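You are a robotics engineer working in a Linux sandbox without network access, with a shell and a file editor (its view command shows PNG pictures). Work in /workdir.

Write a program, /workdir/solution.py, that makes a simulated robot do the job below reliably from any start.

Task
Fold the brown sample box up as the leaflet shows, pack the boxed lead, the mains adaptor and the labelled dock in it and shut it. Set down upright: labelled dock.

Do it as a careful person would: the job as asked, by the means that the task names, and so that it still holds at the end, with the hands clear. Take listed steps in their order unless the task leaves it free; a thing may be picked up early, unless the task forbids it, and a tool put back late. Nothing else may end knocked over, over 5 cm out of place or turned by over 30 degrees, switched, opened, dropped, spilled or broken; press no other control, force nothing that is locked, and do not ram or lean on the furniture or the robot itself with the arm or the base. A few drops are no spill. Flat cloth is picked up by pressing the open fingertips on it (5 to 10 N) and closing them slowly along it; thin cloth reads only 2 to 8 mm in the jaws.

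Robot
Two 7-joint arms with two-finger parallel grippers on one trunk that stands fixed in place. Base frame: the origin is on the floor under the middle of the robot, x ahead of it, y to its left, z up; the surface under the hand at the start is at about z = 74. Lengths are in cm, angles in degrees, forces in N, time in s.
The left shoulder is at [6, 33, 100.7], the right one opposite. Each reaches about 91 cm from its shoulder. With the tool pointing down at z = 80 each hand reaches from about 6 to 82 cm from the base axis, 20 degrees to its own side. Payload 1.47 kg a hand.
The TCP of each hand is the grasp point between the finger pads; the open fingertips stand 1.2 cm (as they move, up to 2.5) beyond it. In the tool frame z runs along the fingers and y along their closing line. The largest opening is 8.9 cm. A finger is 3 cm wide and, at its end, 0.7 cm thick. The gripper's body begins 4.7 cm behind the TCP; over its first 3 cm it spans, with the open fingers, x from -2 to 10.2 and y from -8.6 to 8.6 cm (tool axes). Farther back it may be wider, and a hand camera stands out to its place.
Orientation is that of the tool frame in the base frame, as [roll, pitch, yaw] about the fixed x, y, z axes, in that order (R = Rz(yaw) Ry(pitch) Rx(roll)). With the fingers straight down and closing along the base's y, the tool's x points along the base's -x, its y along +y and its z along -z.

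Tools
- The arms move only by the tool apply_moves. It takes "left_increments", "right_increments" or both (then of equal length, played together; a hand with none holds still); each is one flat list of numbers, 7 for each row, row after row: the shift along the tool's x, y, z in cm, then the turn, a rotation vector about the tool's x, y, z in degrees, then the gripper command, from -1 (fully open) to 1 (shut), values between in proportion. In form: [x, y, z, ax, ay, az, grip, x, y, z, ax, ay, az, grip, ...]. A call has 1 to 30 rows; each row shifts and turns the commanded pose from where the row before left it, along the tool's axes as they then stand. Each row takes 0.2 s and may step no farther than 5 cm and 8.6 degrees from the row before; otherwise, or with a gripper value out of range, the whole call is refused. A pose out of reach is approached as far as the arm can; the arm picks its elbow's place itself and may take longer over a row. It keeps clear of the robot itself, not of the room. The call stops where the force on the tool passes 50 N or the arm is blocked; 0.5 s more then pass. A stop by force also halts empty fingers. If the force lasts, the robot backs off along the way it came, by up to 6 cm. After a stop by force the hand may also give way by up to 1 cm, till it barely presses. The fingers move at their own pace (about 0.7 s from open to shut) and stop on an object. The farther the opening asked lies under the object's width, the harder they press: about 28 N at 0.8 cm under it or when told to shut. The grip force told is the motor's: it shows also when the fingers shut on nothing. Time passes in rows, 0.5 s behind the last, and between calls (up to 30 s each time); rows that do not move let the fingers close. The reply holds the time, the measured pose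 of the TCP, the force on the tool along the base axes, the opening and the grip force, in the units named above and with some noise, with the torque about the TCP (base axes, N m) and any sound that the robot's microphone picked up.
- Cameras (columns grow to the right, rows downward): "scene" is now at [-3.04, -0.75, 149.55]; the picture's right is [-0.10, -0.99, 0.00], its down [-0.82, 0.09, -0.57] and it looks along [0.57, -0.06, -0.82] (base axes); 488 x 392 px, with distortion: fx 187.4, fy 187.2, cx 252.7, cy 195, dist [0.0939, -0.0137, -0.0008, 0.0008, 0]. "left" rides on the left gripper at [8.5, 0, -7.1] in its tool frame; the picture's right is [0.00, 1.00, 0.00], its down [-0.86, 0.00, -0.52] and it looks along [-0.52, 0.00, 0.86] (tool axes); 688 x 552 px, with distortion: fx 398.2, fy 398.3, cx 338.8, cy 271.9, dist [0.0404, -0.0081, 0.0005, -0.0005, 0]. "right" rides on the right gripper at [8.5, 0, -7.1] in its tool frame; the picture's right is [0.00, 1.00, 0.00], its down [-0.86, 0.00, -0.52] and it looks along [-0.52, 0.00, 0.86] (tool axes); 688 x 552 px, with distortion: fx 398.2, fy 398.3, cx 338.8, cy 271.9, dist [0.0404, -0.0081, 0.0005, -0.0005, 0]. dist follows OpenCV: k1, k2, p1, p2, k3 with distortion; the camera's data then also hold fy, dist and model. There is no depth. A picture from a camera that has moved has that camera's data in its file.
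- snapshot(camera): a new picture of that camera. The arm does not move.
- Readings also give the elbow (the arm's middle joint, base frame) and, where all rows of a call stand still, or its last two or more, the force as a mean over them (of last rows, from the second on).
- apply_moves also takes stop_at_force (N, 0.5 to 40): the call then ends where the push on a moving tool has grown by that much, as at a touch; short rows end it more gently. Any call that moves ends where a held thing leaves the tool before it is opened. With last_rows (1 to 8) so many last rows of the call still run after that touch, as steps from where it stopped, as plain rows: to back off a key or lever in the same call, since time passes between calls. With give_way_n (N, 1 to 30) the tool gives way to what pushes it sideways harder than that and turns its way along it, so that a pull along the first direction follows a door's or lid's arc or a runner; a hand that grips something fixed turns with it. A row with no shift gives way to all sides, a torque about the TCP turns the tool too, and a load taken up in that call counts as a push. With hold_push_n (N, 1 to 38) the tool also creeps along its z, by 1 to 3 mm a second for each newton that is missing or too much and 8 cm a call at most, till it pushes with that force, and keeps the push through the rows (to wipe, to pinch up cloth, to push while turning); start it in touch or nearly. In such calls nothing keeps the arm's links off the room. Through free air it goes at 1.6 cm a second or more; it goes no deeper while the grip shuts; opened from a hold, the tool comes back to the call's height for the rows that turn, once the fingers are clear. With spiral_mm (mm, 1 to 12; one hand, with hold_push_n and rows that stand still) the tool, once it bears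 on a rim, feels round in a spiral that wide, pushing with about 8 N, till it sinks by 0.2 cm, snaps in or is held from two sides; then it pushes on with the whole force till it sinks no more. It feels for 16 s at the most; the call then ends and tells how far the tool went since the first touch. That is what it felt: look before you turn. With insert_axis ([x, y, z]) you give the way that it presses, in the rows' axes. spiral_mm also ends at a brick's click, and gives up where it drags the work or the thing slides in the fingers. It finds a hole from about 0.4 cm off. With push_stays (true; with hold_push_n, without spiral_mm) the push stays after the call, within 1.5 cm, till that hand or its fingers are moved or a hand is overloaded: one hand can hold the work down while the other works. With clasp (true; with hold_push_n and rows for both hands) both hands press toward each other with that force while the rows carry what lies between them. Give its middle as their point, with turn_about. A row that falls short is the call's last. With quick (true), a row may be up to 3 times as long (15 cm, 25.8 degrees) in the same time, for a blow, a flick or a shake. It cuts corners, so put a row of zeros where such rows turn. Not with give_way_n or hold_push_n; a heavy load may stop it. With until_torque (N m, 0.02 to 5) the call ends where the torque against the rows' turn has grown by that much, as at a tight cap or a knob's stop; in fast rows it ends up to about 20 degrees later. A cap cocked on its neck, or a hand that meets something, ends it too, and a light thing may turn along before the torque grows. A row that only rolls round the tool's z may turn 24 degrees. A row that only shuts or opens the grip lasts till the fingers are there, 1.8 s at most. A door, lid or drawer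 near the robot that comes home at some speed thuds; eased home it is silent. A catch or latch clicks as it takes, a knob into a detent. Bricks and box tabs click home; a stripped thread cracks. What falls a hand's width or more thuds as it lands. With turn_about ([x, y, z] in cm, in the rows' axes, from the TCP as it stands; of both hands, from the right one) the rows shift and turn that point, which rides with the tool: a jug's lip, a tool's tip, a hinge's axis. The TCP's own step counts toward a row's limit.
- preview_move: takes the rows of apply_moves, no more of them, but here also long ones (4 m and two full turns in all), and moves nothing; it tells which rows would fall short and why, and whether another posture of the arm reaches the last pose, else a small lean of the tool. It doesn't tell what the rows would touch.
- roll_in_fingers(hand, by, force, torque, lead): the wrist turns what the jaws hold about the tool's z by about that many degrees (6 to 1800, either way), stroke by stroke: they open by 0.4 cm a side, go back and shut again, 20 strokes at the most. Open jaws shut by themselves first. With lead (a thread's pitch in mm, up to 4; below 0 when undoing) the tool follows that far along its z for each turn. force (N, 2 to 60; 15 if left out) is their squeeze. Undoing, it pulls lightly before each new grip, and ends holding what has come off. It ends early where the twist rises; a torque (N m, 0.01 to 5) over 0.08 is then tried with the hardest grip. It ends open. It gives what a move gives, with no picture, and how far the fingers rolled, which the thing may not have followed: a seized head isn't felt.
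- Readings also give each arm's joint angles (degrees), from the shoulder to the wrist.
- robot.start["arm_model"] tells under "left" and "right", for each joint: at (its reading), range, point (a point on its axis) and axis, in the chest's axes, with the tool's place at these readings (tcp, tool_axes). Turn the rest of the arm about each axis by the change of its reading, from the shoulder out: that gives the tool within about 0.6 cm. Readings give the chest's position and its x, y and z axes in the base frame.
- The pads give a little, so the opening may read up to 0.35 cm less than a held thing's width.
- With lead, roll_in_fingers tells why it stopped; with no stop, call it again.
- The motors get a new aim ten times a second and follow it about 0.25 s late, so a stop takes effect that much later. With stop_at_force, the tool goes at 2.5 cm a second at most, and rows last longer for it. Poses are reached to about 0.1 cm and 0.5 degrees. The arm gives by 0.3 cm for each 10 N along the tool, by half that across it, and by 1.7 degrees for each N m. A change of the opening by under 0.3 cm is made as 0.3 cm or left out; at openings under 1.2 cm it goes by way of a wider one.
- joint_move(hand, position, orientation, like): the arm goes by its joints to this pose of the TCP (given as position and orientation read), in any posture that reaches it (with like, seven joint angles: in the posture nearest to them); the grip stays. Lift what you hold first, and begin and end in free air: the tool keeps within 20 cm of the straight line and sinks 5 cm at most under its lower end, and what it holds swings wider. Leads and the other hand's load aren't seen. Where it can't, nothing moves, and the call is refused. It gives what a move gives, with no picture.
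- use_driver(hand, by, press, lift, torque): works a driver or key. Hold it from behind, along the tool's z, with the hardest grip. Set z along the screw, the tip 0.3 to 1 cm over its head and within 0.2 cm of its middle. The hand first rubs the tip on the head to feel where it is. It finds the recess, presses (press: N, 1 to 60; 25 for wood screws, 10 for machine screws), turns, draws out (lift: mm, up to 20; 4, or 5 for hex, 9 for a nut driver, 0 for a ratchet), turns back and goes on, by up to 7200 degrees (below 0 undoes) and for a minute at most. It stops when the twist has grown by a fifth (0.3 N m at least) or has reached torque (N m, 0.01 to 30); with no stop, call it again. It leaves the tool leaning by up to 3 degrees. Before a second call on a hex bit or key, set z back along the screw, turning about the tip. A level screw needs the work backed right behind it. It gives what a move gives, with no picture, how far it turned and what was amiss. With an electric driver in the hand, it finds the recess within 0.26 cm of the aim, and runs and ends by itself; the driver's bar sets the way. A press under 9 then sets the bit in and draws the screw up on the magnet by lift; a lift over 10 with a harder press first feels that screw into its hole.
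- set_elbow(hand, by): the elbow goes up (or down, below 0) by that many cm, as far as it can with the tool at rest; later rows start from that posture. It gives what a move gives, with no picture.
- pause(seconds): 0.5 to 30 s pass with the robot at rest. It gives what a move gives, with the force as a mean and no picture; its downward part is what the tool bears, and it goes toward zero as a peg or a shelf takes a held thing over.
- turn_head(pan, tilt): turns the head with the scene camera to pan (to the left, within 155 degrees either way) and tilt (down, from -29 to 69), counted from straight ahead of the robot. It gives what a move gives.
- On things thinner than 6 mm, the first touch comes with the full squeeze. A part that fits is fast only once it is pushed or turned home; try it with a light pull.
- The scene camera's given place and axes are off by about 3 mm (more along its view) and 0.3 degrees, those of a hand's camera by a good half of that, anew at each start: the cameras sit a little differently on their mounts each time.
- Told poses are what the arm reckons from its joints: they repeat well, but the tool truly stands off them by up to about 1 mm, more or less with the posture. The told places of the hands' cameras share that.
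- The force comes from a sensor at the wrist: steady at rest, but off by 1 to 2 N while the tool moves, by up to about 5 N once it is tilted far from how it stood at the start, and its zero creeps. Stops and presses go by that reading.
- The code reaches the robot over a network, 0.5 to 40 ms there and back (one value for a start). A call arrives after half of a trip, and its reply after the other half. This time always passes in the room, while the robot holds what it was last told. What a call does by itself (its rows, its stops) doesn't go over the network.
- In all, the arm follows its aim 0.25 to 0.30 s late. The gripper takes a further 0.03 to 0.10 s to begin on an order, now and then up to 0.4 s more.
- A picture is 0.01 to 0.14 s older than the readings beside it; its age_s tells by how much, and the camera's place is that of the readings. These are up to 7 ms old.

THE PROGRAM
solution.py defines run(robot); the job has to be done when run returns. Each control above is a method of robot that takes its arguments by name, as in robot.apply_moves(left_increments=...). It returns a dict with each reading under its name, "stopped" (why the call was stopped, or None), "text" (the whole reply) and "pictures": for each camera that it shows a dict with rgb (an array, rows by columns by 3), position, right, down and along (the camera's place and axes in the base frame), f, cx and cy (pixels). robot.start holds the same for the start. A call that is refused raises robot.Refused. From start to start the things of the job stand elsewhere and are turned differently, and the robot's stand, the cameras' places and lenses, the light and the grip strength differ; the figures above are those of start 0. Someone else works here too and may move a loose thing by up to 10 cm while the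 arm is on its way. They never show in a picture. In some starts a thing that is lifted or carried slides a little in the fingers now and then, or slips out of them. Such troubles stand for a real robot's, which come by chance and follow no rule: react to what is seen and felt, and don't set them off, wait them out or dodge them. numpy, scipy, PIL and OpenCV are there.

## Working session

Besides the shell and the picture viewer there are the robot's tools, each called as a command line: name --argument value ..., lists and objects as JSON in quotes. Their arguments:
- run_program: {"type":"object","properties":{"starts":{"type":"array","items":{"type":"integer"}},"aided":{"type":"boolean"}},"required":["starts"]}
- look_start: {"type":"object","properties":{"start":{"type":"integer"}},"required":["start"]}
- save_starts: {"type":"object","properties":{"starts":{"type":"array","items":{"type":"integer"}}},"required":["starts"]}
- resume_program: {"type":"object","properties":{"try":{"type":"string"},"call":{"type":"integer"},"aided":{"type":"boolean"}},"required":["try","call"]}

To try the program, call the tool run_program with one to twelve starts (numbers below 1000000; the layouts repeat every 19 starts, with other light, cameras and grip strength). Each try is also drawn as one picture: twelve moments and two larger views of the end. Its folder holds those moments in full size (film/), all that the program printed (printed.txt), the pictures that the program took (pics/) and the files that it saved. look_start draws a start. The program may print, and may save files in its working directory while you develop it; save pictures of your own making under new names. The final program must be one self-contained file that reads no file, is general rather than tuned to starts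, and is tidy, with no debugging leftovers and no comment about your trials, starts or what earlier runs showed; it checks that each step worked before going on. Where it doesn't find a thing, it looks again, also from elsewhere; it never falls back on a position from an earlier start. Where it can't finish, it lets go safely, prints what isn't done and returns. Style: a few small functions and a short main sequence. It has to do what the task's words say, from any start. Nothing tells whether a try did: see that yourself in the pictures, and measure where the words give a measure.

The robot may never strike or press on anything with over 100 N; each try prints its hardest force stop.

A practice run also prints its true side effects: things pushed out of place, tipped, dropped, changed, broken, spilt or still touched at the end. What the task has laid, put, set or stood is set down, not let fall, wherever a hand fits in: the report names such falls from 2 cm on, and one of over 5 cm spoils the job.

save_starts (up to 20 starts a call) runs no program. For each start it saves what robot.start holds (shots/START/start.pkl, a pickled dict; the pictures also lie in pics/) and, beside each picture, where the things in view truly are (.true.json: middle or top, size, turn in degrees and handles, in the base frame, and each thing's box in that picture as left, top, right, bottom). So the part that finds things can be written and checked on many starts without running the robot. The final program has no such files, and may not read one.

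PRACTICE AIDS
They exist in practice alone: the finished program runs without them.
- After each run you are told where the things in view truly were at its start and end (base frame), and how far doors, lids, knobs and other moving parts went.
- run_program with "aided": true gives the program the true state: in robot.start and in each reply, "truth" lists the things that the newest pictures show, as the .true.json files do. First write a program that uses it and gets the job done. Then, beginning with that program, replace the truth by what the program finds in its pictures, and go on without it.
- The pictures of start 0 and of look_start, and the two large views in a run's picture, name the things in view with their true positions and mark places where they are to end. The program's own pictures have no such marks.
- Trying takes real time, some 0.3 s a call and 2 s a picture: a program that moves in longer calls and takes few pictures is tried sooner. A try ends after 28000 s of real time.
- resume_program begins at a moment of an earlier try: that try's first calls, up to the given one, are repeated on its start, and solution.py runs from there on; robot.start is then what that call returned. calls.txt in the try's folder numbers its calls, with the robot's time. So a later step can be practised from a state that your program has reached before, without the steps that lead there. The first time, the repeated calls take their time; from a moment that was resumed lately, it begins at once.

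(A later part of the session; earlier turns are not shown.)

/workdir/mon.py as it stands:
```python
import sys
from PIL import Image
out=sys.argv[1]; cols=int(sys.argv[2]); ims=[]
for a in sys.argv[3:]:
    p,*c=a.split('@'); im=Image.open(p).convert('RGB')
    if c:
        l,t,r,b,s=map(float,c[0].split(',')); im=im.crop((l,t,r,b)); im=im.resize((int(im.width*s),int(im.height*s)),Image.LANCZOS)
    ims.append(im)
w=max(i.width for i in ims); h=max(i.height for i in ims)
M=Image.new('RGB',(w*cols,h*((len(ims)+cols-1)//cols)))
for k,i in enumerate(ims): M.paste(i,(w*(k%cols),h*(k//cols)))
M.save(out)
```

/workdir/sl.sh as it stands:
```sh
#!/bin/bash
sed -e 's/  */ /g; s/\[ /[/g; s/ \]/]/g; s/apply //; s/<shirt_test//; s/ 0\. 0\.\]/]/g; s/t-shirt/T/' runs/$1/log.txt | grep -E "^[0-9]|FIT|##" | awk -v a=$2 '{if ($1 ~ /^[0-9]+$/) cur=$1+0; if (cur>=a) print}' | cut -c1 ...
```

run_program --starts '[6,25,44]' --aided true

```text
start 6: the program ran to its end; ended at 111 s after 52 calls; force stops 1, the hardest at 58 N; side effects: staff tee was pushed out of place; sample box lid is still touched; picture: runs/062_start6/film.png
truly, at the start (base frame, cm): brown sample box middle [48.8, 29.3, 74.2], turned -31.0 degrees; boxed lead middle [55.9, -33.7, 75.4], turned -156.0 degrees; brown sample box inside top [48.9, 29.4, 74.3], turned -31.0 degrees; mains adaptor middle [52.8, -26.1, 75.7], turned -161.0 degrees; labelled dock middle [49.5, -18.2, 76.8], turned -154.0 degrees; yellow tray middle [52.8, -26.1, 74.6], turned -158.0 degrees; brown sample box front wall middle [42.7, 19.2, 74.2], turned to 0.0 degrees (shut 90.0, open 0.0); brown sample box wall top middle [40.8, 16.2, 74.2], turned to -0.0 degrees (shut 90.0, open 0.0); brown sample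 box inner wall middle [39.1, 13.3, 74.2], turned to -0.0 degrees (shut 90.0, open 0.0); brown sample box left front ear middle [30.8, 27.1, 74.2], turned to 0.0 degrees (shut 90.0, open 0.0); brown sample box right front ear middle [55.2, 12.2, 74.2], turned to 0.0 degrees (shut 90.0, open 0.0); brown sample box left side middle [36.6, 36.7, 74.2], turned to 0.0 degrees (shut 90.0, open 0.0); brown sample box right side middle [61.0, 21.8, 74.2], turned to -0.0 degrees (shut 90.0, open 0.0); brown sample box back wall middle [55.0, 39.4, 74.2], turned to 0.6 degrees (shut 90.0, open 0.0); polishing cloth middle [74.4, -37.8, 76.2], its own corners [[74.2, -35.4, 74.3], [64.8, -38.6, 74.1], [76.6, -34.5, 79.1], [85.9, -39.0, 74.1]], 19% lying open; brown sample box left back ear middle [42.5, 46.3, 74.2], turned to 0.0 degrees (shut 90.0, open 0.0)
truly, at the end (base frame, cm): brown sample box middle [47.4, 20.8, 74.2], turned -23.0 degrees; boxed lead middle [55.9, -33.7, 75.4], turned -156.0 degrees; mains adaptor middle [52.8, -26.1, 75.7], turned -161.0 degrees; brown sample box back wall middle [52.1, 31.7, 74.2], turned to -0.0 degrees (shut 90.0, open 0.0); brown sample box lid middle [56.5, 42.1, 74.3], turned to 1.3 degrees (shut 90.0, open 0.0); brown sample box right lid wing middle [68.8, 37.2, 74.3], turned to -0.0 degrees (shut 90.0, open 0.0); grey t-shirt middle [70.7, 59.5, 77.3], its own corners (two of the hem, then the upper outer ends) [[69.9, 47.5, 74.5], [69.6, 57.8, 74.5], [86.6, 58.0, 75.6], [61.9, 49.5, 74.1]], the middle of its top edge [69.2, 69.2, 74.1], 15% lying open; brown sample box left lid wing middle [44.6, 47.6, 74.3], turned to -0.2 degrees (shut 90.0, open 0.0); brown sample box lid flap middle [60.8, 52.0, 74.8], turned to 5.5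 degrees (shut 90.0, open 0.0); brown sample box left back ear middle [38.7, 36.8, 74.2], turned to 0.1 degrees (shut 90.0, open 0.0); brown sample box right side middle [60.6, 15.2, 74.2], turned to 0.1 degrees (shut 90.0, open 0.0); brown sample box left side middle [34.2, 26.5, 74.2], turned to 1.0 degrees (shut 90.0, open 0.0); brown sample box front wall middle [42.7, 10.0, 74.1], turned to -0.0 degrees (shut 90.0, open 0.0); brown sample box wall top middle [41.4, 6.8, 74.1], turned to 0.1 degrees (shut 90.0, open 0.0); brown sample box left front ear middle [29.8, 16.1, 74.2], turned to 0.6 degrees (shut 90.0, open 0.0); brown sample box inner wall middle [40.0, 3.6, 74.2], turned to -0.0 degrees (shut 90.0, open 0.0)
truly, parts that move: brown sample box front wall turns from 90 (shut) to 0 (open) degrees: 0 at the start, -0.1 to 0 on the way, -0 at the end; brown sample box wall top turns from 90 (shut) to 0 (open) degrees: -0 at the start, -0 to 1 on the way, 0.1 at the end; brown sample box inner wall turns from 90 (shut) to 0 (open) degrees: -0 at the start, -0 to -0 on the way, -0 at the end; brown sample box left front ear turns from 90 (shut) to 0 (open) degrees: 0 at the start, 0 to 0.6 on the way, 0.6 at the end; brown sample box right front ear turns from 90 (shut) to 0 (open) degrees: 0 at the start, 0 to 0.1 on the way, 0.1 at the end; brown sample box left side turns from 90 (shut) to 0 (open) degrees: 0 at the start, 0 to 1.1 on the way, 1 at the end; brown sample box right side turns from 90 (shut) to 0 (open) degrees: -0 at the start, -0 to 0.1 on the way, 0.1 at the end; brown sample box back wall turns from 90 (shut) to 0 (open) degrees: 0.6 at the start, -0.2 to 0.7 on the way, -0 at the end
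TROUBLE stopped in row 3 (right hand): the force on the tool passed its limit at 58 N (the readings are from after the stop); the commanded pose is now the measured one
t=110 calls=52 (44.9,22.2,-120.4) err(-2.5,1.4,-7.4) tilt 0/0 fl=0/6

start 25: the program ran to its end; ended at 47 s after 19 calls; force stops 1, the hardest at 50 N; side effects: sample box lid is still touched; picture: runs/062_start25/film.png
truly, at the start (base frame, cm): brown sample box middle [48.8, 29.2, 74.2], turned -31.0 degrees; boxed lead middle [55.9, -33.7, 75.4], turned -156.0 degrees; brown sample box inside top [48.9, 29.4, 74.3], turned -31.0 degrees; mains adaptor middle [52.8, -26.1, 75.7], turned -161.0 degrees; labelled dock middle [49.5, -18.3, 76.8], turned -154.0 degrees; yellow tray middle [52.8, -26.1, 74.6], turned -158.0 degrees; brown sample box wall top middle [40.8, 16.2, 74.2], turned to -0.0 degrees (shut 90.0, open 0.0); brown sample box front wall middle [42.7, 19.2, 74.2], turned to 0.0 degrees (shut 90.0, open 0.0); brown sample box inner wall middle [39.1, 13.3, 74.2], turned to -0.0 degrees (shut 90.0, open 0.0); brown sample box right front ear middle [55.2, 12.2, 74.2], turned to 0.0 degrees (shut 90.0, open 0.0); brown sample box left front ear middle [30.8, 27.1, 74.2], turned to 0.0 degrees (shut 90.0, open 0.0); brown sample box right side middle [61.1, 21.8, 74.2], turned to -0.0 degrees (shut 90.0, open 0.0); brown sample box left side middle [36.6, 36.7, 74.2], turned to 0.0 degrees (shut 90.0, open 0.0); polishing cloth middle [74.4, -37.8, 76.2], its own corners [[74.2, -35.5, 74.3], [64.8, -38.6, 74.1], [76.6, -34.5, 79.1], [85.9, -39.0, 74.1]], 19% lying open; brown sample box back wall middle [55.0, 39.3, 74.2], turned to 0.6 degrees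 (shut 90.0, open 0.0); brown sample box right back ear middle [66.9, 31.4, 74.2], turned to 0.0 degrees (shut 90.0, open 0.0)
truly, at the end (base frame, cm): brown sample box middle [45.1, 21.7, 74.2], turned -30.0 degrees; boxed lead middle [55.9, -33.7, 75.4], turned -156.0 degrees; brown sample box inside top [45.1, 21.8, 74.3], turned -30.0 degrees; labelled dock middle [49.5, -18.3, 76.8], turned -154.0 degrees; brown sample box back wall middle [51.0, 31.9, 74.1], turned to 0.0 degrees (shut 90.0, open 0.0); brown sample box lid middle [56.8, 41.6, 74.3], turned to 1.3 degrees (shut 90.0, open 0.0); brown sample box right lid wing middle [68.3, 35.3, 74.3], turned to -0.0 degrees (shut 90.0, open 0.0); brown sample box right back ear middle [63.1, 24.2, 74.2], turned to 0.0 degrees (shut 90.0, open 0.0); brown sample box left lid wing middle [45.6, 48.6, 74.3], turned to -0.3 degrees (shut 90.0, open 0.0); brown sample box left back ear middle [38.4, 38.6, 74.2], turned to 0.1 degrees (shut 90.0, open 0.0); brown sample box lid flap middle [62.2, 51.0, 74.5], turned to -1.0 degrees (shut 90.0, open 0.0); brown sample box right side middle [57.4, 14.4, 74.2], turned to 0.0 degrees (shut 90.0, open 0.0); brown sample box left side middle [32.7, 28.9, 74.2], turned to 1.2 degrees (shut 90.0, open 0.0); grey t-shirt middle [70.3, 57.5, 77.9], its own corners (two of the hem, then the upper outer ends) [[70.6, 46.1, 74.2], [69.9, 58.6, 74.2], [86.6, 55.4, 75.3], [63.1, 48.3, 74.3]], the middle of its top edge [72.1, 70.8, 74.3], 14% lying open; brown sample box front wall middle [39.1, 11.5, 74.2], turned to -0.1 degrees (shut 90.0, open 0.0); brown sample box right front ear middle [51.7, 4.7, 74.2], turned to 0.0 degrees (shut 90.0, open 0.0)
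truly, parts that move: brown sample box wall top turns from 90 (shut) to 0 (open) degrees: -0 at the start, -0 to 0.3 on the way, 0.3 at the end; brown sample box front wall turns from 90 (shut) to 0 (open) degrees: 0 at the start, -0.1 to 0 on the way, -0.1 at the end; brown sample box inner wall turns from 90 (shut) to 0 (open) degrees: -0 at the start, -0 to -0 on the way, -0 at the end; brown sample box right front ear turns from 90 (shut) to 0 (open) degrees: 0 at the start, 0 to 0 on the way, 0 at the end; brown sample box left front ear turns from 90 (shut) to 0 (open) degrees: 0 at the start, 0 to 0.1 on the way, 0.1 at the end; brown sample box right side turns from 90 (shut) to 0 (open) degrees: -0 at the start, -0 to -0 on the way, 0 at the end; brown sample box left side turns from 90 (shut) to 0 (open) degrees: 0 at the start, 0 to 1.6 on the way, 1.2 at the end; brown sample box back wall turns from 90 (shut) to 0 (open) degrees: 0.6 at the start, -0.2 to 0.6 on the way, 0 at the end
TROUBLE stopped in row 7 (right hand): the force on the tool passed its limit at 50 N (the readings are from after the stop); the commanded pose is now the measured one
t=47 calls=19 (44.3,21.7,-121.0) err(-0.8,0.0,-1.0) tilt 0/0

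start 44: the program ran to its end; ended at 106 s after 47 calls; force stops 0; side effects: staff tee was pushed out of place; sample box lid is still touched; staff tee is still touched; picture: runs/062_start44/film.png
truly, at the start (base frame, cm): brown sample box middle [48.8, 29.3, 74.2], turned -31.0 degrees; boxed lead middle [55.9, -33.7, 75.4], turned -156.0 degrees; brown sample box inside top [48.9, 29.4, 74.3], turned -31.0 degrees; mains adaptor middle [52.8, -26.1, 75.7], turned -161.0 degrees; labelled dock middle [49.5, -18.2, 76.8], turned -154.0 degrees; brown sample box front wall middle [42.7, 19.2, 74.2], turned to 0.0 degrees (shut 90.0, open 0.0); brown sample box wall top middle [40.8, 16.2, 74.2], turned to -0.0 degrees (shut 90.0, open 0.0); brown sample box inner wall middle [39.1, 13.3, 74.2], turned to -0.0 degrees (shut 90.0, open 0.0); yellow tray middle [52.8, -26.1, 74.6], turned -158.0 degrees; brown sample box left front ear middle [30.8, 27.1, 74.2], turned to 0.0 degrees (shut 90.0, open 0.0); brown sample box left side middle [36.6, 36.7, 74.2], turned to 0.0 degrees (shut 90.0, open 0.0); brown sample box right front ear middle [55.2, 12.2, 74.2], turned to 0.0 degrees (shut 90.0, open 0.0); brown sample box right side middle [61.0, 21.8, 74.2], turned to -0.0 degrees (shut 90.0, open 0.0); brown sample box back wall middle [55.0, 39.4, 74.2], turned to 0.6 degrees (shut 90.0, open 0.0); brown sample box left back ear middle [42.5, 46.3, 74.2], turned to 0.0 degrees (shut 90.0, open 0.0); brown sample box right back ear middle [66.9, 31.4, 74.2], turned to 0.0 degrees (shut 90.0, open 0.0)
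truly, at the end (base frame, cm): brown sample box middle [45.3, 22.1, 74.2], turned -30.0 degrees; boxed lead middle [55.9, -33.7, 75.4], turned -156.0 degrees; mains adaptor middle [52.8, -26.1, 75.7], turned -161.0 degrees; brown sample box lid flap middle [62.3, 51.3, 76.2], turned to 17.8 degrees (shut 90.0, open 0.0); brown sample box lid middle [57.0, 42.1, 74.7], turned to 3.7 degrees (shut 90.0, open 0.0); brown sample box back wall middle [51.3, 32.4, 74.1], turned to -0.1 degrees (shut 90.0, open 0.0); grey t-shirt middle [69.2, 55.5, 77.2], its own corners (two of the hem, then the upper outer ends) [[70.8, 46.5, 76.0], [69.1, 56.1, 74.1], [85.8, 58.9, 75.3], [63.2, 49.3, 74.1]], the middle of its top edge [65.4, 64.4, 74.2], 13% lying open; brown sample box right lid wing middle [68.5, 35.8, 74.7], turned to -0.0 degrees (shut 90.0, open 0.0); brown sample box right back ear middle [63.4, 24.7, 74.2], turned to 0.0 degrees (shut 90.0, open 0.0); brown sample box left lid wing middle [45.8, 49.1, 74.7], turned to -0.1 degrees (shut 90.0, open 0.0); brown sample box left back ear middle [38.7, 39.1, 74.2], turned to 0.1 degrees (shut 90.0, open 0.0); brown sample box left side middle [33.0, 29.3, 74.2], turned to 1.2 degrees (shut 90.0, open 0.0); brown sample box front wall middle [39.4, 11.9, 74.2], turned to -0.0 degrees (shut 90.0, open 0.0); brown sample box left front ear middle [27.3, 19.6, 74.2], turned to 0.1 degrees (shut 90.0, open 0.0); brown sample box wall top middle [37.6, 8.9, 74.2], turned to 0.3 degrees (shut 90.0, open 0.0); brown sample box inner wall middle [35.9, 5.9, 74.2], turned to -0.0 degrees (shut 90.0, open 0.0)
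truly, parts that move: brown sample box front wall turns from 90 (shut) to 0 (open) degrees: 0 at the start, 0 to 0 on the way, -0 at the end; brown sample box wall top turns from 90 (shut) to 0 (open) degrees: -0 at the start, -0 to 0.3 on the way, 0.3 at the end; brown sample box inner wall turns from 90 (shut) to 0 (open) degrees: -0 at the start, -0 to -0 on the way, -0 at the end; brown sample box left front ear turns from 90 (shut) to 0 (open) degrees: 0 at the start, 0 to 0.1 on the way, 0.1 at the end; brown sample box left side turns from 90 (shut) to 0 (open) degrees: 0 at the start, 0 to 1.4 on the way, 1.2 at the end; brown sample box right front ear turns from 90 (shut) to 0 (open) degrees: 0 at the start, 0 to 0.1 on the way, 0.1 at the end; brown sample box right side turns from 90 (shut) to 0 (open) degrees: -0 at the start, -0 to -0 on the way, 0 at the end; brown sample box back wall turns from 90 (shut) to 0 (open) degrees: 0.6 at the start, -0.1 to 0.6 on the way, -0.1 at the end
TROUBLE left hand out of reach, approached as far as the arm can: row 1 (row 1: the arm can't take that pose from this posture; short by 0.0 cm and 3.0 degrees)
t=106 calls=47 (44.4,21.8,-121.1) err(-0.9,-0.3,-1.1) tilt 0/0 li=0/4 fl=0/18
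```

```bash
cd /workdir && ./sl.sh 062_start6 8 230 | tail -50; echo ------; ./sl.sh 062_start25 8 230 | tail -14
```

```text
8 22s travel<press l[50.7 56.3 84.] F[-0.3 -0.1 0.2] w0.0/22 q[-30 16 3 119 -1 45 32] e[17.5 39.4 127.4] 
9 26s press l[50.6 56.3 77.] F[-0.1 0.1 0.] w0.0/23 
10 28s press l[50.7 56.3 76.9] F[-5.1 -2.6 11.1] w0.0/22 {li=1 w-=-2} 
11 32s drag l[45.3 46.8 76.8] F[3.2 9.4 22.] w0.0/22 r[37.1 10. 76.7] F[6.1 9.9 22.4] w0.0/22 {fl=1 box[44.6 21.9 74.2 -32. 0.]} 
12 32s snaps scene view<dev_view 
 FIT 138cm 0.0s (44.4,21.9,-121.7) err(-0.2,-0.0,0.3) tilt 0/0
13 34s rise<travel<press r[36.7 9.4 90.1] F[0. 0.1 0.6] w0.0/23 {s-=1 w-=1} 
14 37s travel<press r[54.9 35. 83.4] F[-0.7 0. 1.] w0.0/23 q[52 64 4 59 3 15 82] e[23.4 -10.2 108.7] {T[70.3 57.5 78.]} 
15 41s press r[54.9 35. 76.7] F[-0.3 -1.5 3.4] w0.0/23 
16 43s press r[55.2 35.4 76.5] F[-7.3 -9.8 20.4] w0.0/23 {w-=-0} 
17 46s rise<travel<above l[44.7 46.2 90.6] F[0. 0.1 0.1] w0.0/22 
18 48s travel<above<look l[60.2 47.4 100.4] F[0.2 0.2 0.3] w0.0/22 q[-21 17 7 89 -2 74 45] e[18.9 37.2 127.2] 
19 48s snaps left view<dev_view<above 
20 48s snaps scene view<dev_view<look 
 FIT 225cm 0.1s (44.9,22.2,-120.4) err(0.0,0.2,0.6) tilt 0/0
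21 52s travel<prise l[57.9 58.9 83.9] F[-0.1 0.2 0.3] w0.0/22 q[-38 30 13 99 -8 52 -46] e[21.8 43.6 123.6] 
22 56s prise l[58. 58.9 76.9] F[-0.3 0.2 0.4] w0.0/23 {fl=-0} 
23 57s prise l[58. 58.9 76.9] F[-0.2 0.2 0.3] w0.0/22 
24 58s prise l[58. 58.9 76.5] F[-0.1 0.1 0.2] w0.0/23 
25 59s prise l[58. 58.9 76.5] F[-1.5 -0.7 3.8] w0.0/22 
26 62s prise l[57.7 58.5 76.5] F[0.9 3. 4.2] w0.0/23 
27 64s prise l[57.5 58.1 76.5] F[1.2 3.7 4.9] w0.0/23 
28 66s prise l[57.4 58.1 76.5] F[6.8 8.8 2.8] w0.0/23 {fl=1} 
29 67s prise l[57.6 57.9 76.7] F[4.9 9.6 2.2] w0.0/22 {fl=4} 
30 69s prise l[57.7 57.8 76.7] F[6.9 9.5 0.5] w0.0/22 {fl=2} 
31 72s prise l[56.4 56.5 80.3] F[6.3 16.8 -1.8] w0.0/22 {li=3 fl=36 box[45.2 21.6 74.2 -29. 0.] T[69.4 56.3 78.7]} 
32 74s safe l[55.5 55.1 81.4] F[6.7 20.2 0.9] w0.0/22 {fl=58 T[68.7 55.4 79.]} 
33 77s safe l[54. 52.7 81.4] F[4.2 21.6 8.2] w0.0/23 {li=1 fl=79 box[47.3 19.7 74.2 -23. 0.] T[68. 54.5 78.7]} 
34 77s snaps left view<dev_view 
35 81s safe l[58.2 58.1 79.1] F[0.2 0. 0.1] w0.0/23 {fl=10 box[47.1 20.1 74.2 -24. 0.] T[68.6 55.5 77.7]} 
36 83s rise<travel<above l[58.4 58.3 91.7] F[0. -0.1 -0.3] w0.0/23 {fl=13} 
37 86s travel<above l[60.1 48.1 100.5] F[-0. -0.3 0.] w0.0/22 q[-19 17 3 89 -1 74 44] e[18.9 37. 127.2] 
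38 86s snaps left view<dev_view<above 
39 88s travel l[61.5 46.4 84.4] F[0.3 0. 0.5] w8.5/0 q[-19 27 6 102 -3 52 48] e[23.3 38.3 124.4] {fl=10} 
40 92s shirt_test l[61.7 46.4 77.6] F[0.5 -0.6 3.6] w8.6/2 STOP stopped in row 16 (left hand): the force on the tool changed by as much as was asked; the commanded pose now lies on the row's line, as far along as the tool got 
41 96s safe l[61.9 46.2 78.5] F[3.5 -4. 12.9] w0.8/26 {T[68.4 55.1 77.3]} 
42 96s snaps left view<dev_view 
43 98s safe l[62.7 48.8 81.] F[0. -0.8 -0.3] w0.7/23 {fl=9 T[68.6 56. 77.7]} 
44 100s safe l[64.2 51.4 81.] F[-0.4 -1.5 -0.1] w0.7/23 {fl=7 T[69.1 56.9 77.6]} 
45 102s safe l[65.8 54. 81.] F[-0.5 -1.5 0.3] w0.7/24 {fl=6 T[69.7 57.9 77.5]} 
46 104s safe l[67.3 56.5 81.] F[-1.2 -2.3 -0.3] w0.7/24 {li=2 fl=4 T[70.5 59.3 77.4]} 
47 105s safe l[68.7 58.6 80.7] F[-4.9 -8. -1.3] w0.7/24 {fl=3 T[71.4 60.7 77.3]} 
48 105s snaps left view<dev_view 
49 108s grip l[68.7 58.5 80.6] F[-1.7 -3.7 -0.5] w5.0/0 
50 110s rise<travel<above l[68.8 58.2 90.6] F[-5.3 -12.2 -10.6] w5.0/0 {li=11 box[47.4 20.8 74.2 -23. 0.] T[71.1 60.5 78.4]} 
51 110s travel<above l[67.1 57.4 91.5] F[-1.4 -1.6 -6.6] w1.3/0 q[-23 44 2 61 0 77 38] e[28.3 42.3 118.1] {li=1 fl=6 T[70.7 59.5 77.3]} STOP stopped in row 3 (right hand): the force on the tool passed its limit at 58 N (the readin
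## TROUBLE stopped in row 3 (right hand): the force on the tool passed its limit at 58 N (the readings are from after the stop); the commanded pose is now the measured one
52 110s snaps scene view<dev_view 
## t=110 calls=52 (44.9,22.2,-120.4) err(-2.5,1.4,-7.4) tilt 0/0 fl=0/6
------
9 25s press l[50.2 56.4 77.1] F[-0.5 0.6 0.3] w0.0/18 
10 27s press l[50.3 56.5 76.8] F[-5.2 -2.5 10.6] w0.0/18 {w-=-2} 
11 32s drag l[44.9 46.9 76.8] F[3.4 9.3 21.8] w0.0/18 r[36.7 10.1 76.6] F[6.4 10. 21.5] w0.0/18 {box[44.6 21.6 74.2 -31. 0.]} 
12 32s snaps scene view<dev_view 
 FIT 130cm 0.0s (44.3,21.7,-121.0) err(-0.3,0.1,-0.0) tilt 0/0
13 34s rise<travel<press r[36.3 9.4 90.] F[0.3 0.2 -0.3] w0.0/20 {s-=2 w-=2} 
14 37s travel<press r[54.6 35. 83.4] F[0.5 -0.2 -0.2] w0.0/20 q[51 64 5 59 1 15 82] e[23.5 -10.4 108.9] {T[70.3 57.4 78.]} 
15 40s press r[54.6 35.1 76.7] F[1.4 0.6 2.] w0.0/20 
16 42s press r[54.8 35.4 76.4] F[-6.5 -9.5 20.] w0.0/20 {w-=-1} 
17 45s rise<travel<above l[44.3 46.4 90.6] F[-0.1 0.9 0.2] w0.0/19 {li=1 box[45.1 21.7 74.2 -30. 0.]} 
18 47s travel<above<look l[59.6 47.5 100.3] F[-0.1 0.8 1.3] w0.0/18 q[-18 16 4 91 -1 73 45] e[18.4 36.7 127.5] {fl=-1} STOP stopped in row 7 (right hand): the force on the tool passed its limit at 50 N (the readings are from after
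## TROUBLE stopped in row 7 (right hand): the force on the tool passed its limit at 50 N (the readings are from after the stop); the commanded pose is now the measured one
19 47s snaps scene view<dev_view 
## t=47 calls=19 (44.3,21.7,-121.0) err(-0.8,0.0,-1.0) tilt 0/0
```

View /workdir/runs/062_start44/film.png

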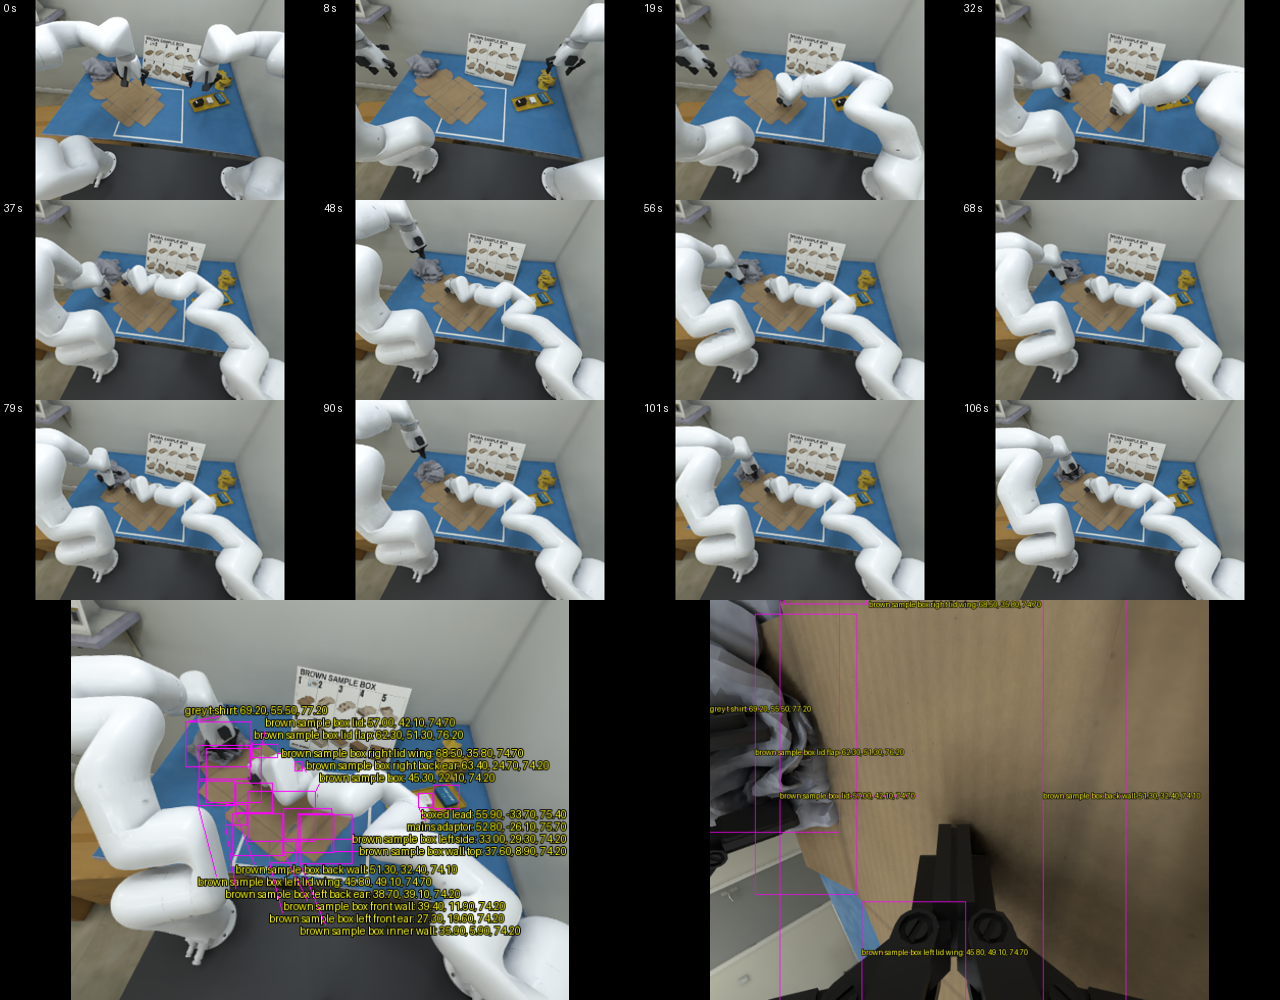

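```bash
cd /workdir && ls runs/062_start6/pics runs/062_start44/pics && ./sl.sh 062_start44 30 200 | tail -24
```

```text
runs/062_start44/pics:
000_left.json
000_left.png
000_right.json
000_right.png
000_scene.json
000_scene.png
005_scene.json
005_scene.png
017_scene.json
017_scene.png
026_left.json
026_left.png
027_scene.json
027_scene.png
046_left.json
046_left.png
052_left.json
052_left.png
057_left.json
057_left.png
061_left.json
061_left.png
063_scene.json
063_scene.png

runs/062_start6/pics:
000_left.json
000_left.png
000_right.json
000_right.png
000_scene.json
000_scene.png
005_scene.json
005_scene.png
016_scene.json
016_scene.png
025_left.json
025_left.png
026_scene.json
026_scene.png
044_left.json
044_left.png
050_left.json
050_left.png
055_left.json
055_left.png
063_left.json
063_left.png
068_scene.json
068_scene.png
30 68s prise l[57.6 57.3 76.6] F[5.5 9.6 0.6] w0.0/22 {fl=-2} 
31 72s prise l[56.5 55.9 80.3] F[8. 14.9 -2.4] w0.0/22 {fl=42 T[69.5 56.4 78.5]} 
32 74s safe l[55.4 53.9 81.3] F[2.3 9.3 3.6] w0.0/22 {fl=74 T[69.1 55.4 78.6]} 
33 79s safe l[52.3 48.3 78.8] F[2.7 7.5 6.8] w0.0/22 {fl=158 T[67.5 52. 77.5]} 
34 79s snaps left view<dev_view 
35 84s safe l[58.1 57.9 79.2] F[-0.1 0.2 -0.2] w0.0/22 {fl=36 box[45. 21.5 74.2 -30. 0.] T[68.8 54.7 77.4]} 
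36 86s rise<travel<above l[58.2 58. 91.7] F[-0.2 0. -0.2] w0.0/23 
37 90s travel<above l[60. 47.6 100.4] F[-0.2 -0.2 -0.1] w0.0/23 q[-15 17 -1 90 0 74 44] e[19. 36.4 127.3] 
38 90s snaps left view<dev_view<above 
39 92s travel l[61.2 45.9 84.3] F[0. 0.1 -0.2] w8.5/0 q[-13 26 -1 103 0 51 46] e[23.3 36.9 124.6] 
40 96s shirt_test l[61.3 45.9 76.7] F[0. 0. 3.4] w8.6/1 {fl=26} 
41 99s safe l[61.4 45.5 77.9] F[1.6 -3.6 3.4] w0.8/16 
42 99s snaps left view<dev_view 
43 101s safe l[62.1 47.5 80.3] F[-5. -6.7 -6.8] w0.7/13 {li=5 fl=15 T[68.9 55.3 77.3]} 
44 103s safe l[63.5 49.4 80.2] F[-10.4 -14.5 -5.] w0.6/13 {fl=14 box[45.3 22.1 74.2 -30. 0.]} 
45 103s snaps left view<dev_view 
46 106s grip l[63.2 49. 79.9] F[-0.4 -0.8 -0.1] w5.0/0 {li=4 fl=18} !! left hand out of reach, approached as far as the arm can: row 1 (row 1: the arm can't take that pose from this posture; short by 
## TROUBLE left hand out of reach, approached as far as the arm can: row 1 (row 1: the arm can't take that pose from this posture; short by 0.0 cm and 3.0 degrees)
47 106s snaps scene view<dev_view 
## t=106 calls=47 (44.4,21.8,-121.1) err(-0.9,-0.3,-1.1) tilt 0/0 li=0/4 fl=0/18
```

```bash
cd /workdir && python3 mon.py v.png 3 runs/062_start44/pics/026_left.png runs/062_start44/pics/052_left.png runs/062_start44/pics/061_left.png runs/062_start6/pics/025_left.png runs/062_start6/pics/050_left.png runs/062_start6/pics/063_left.png
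```

```text
(no output)
```

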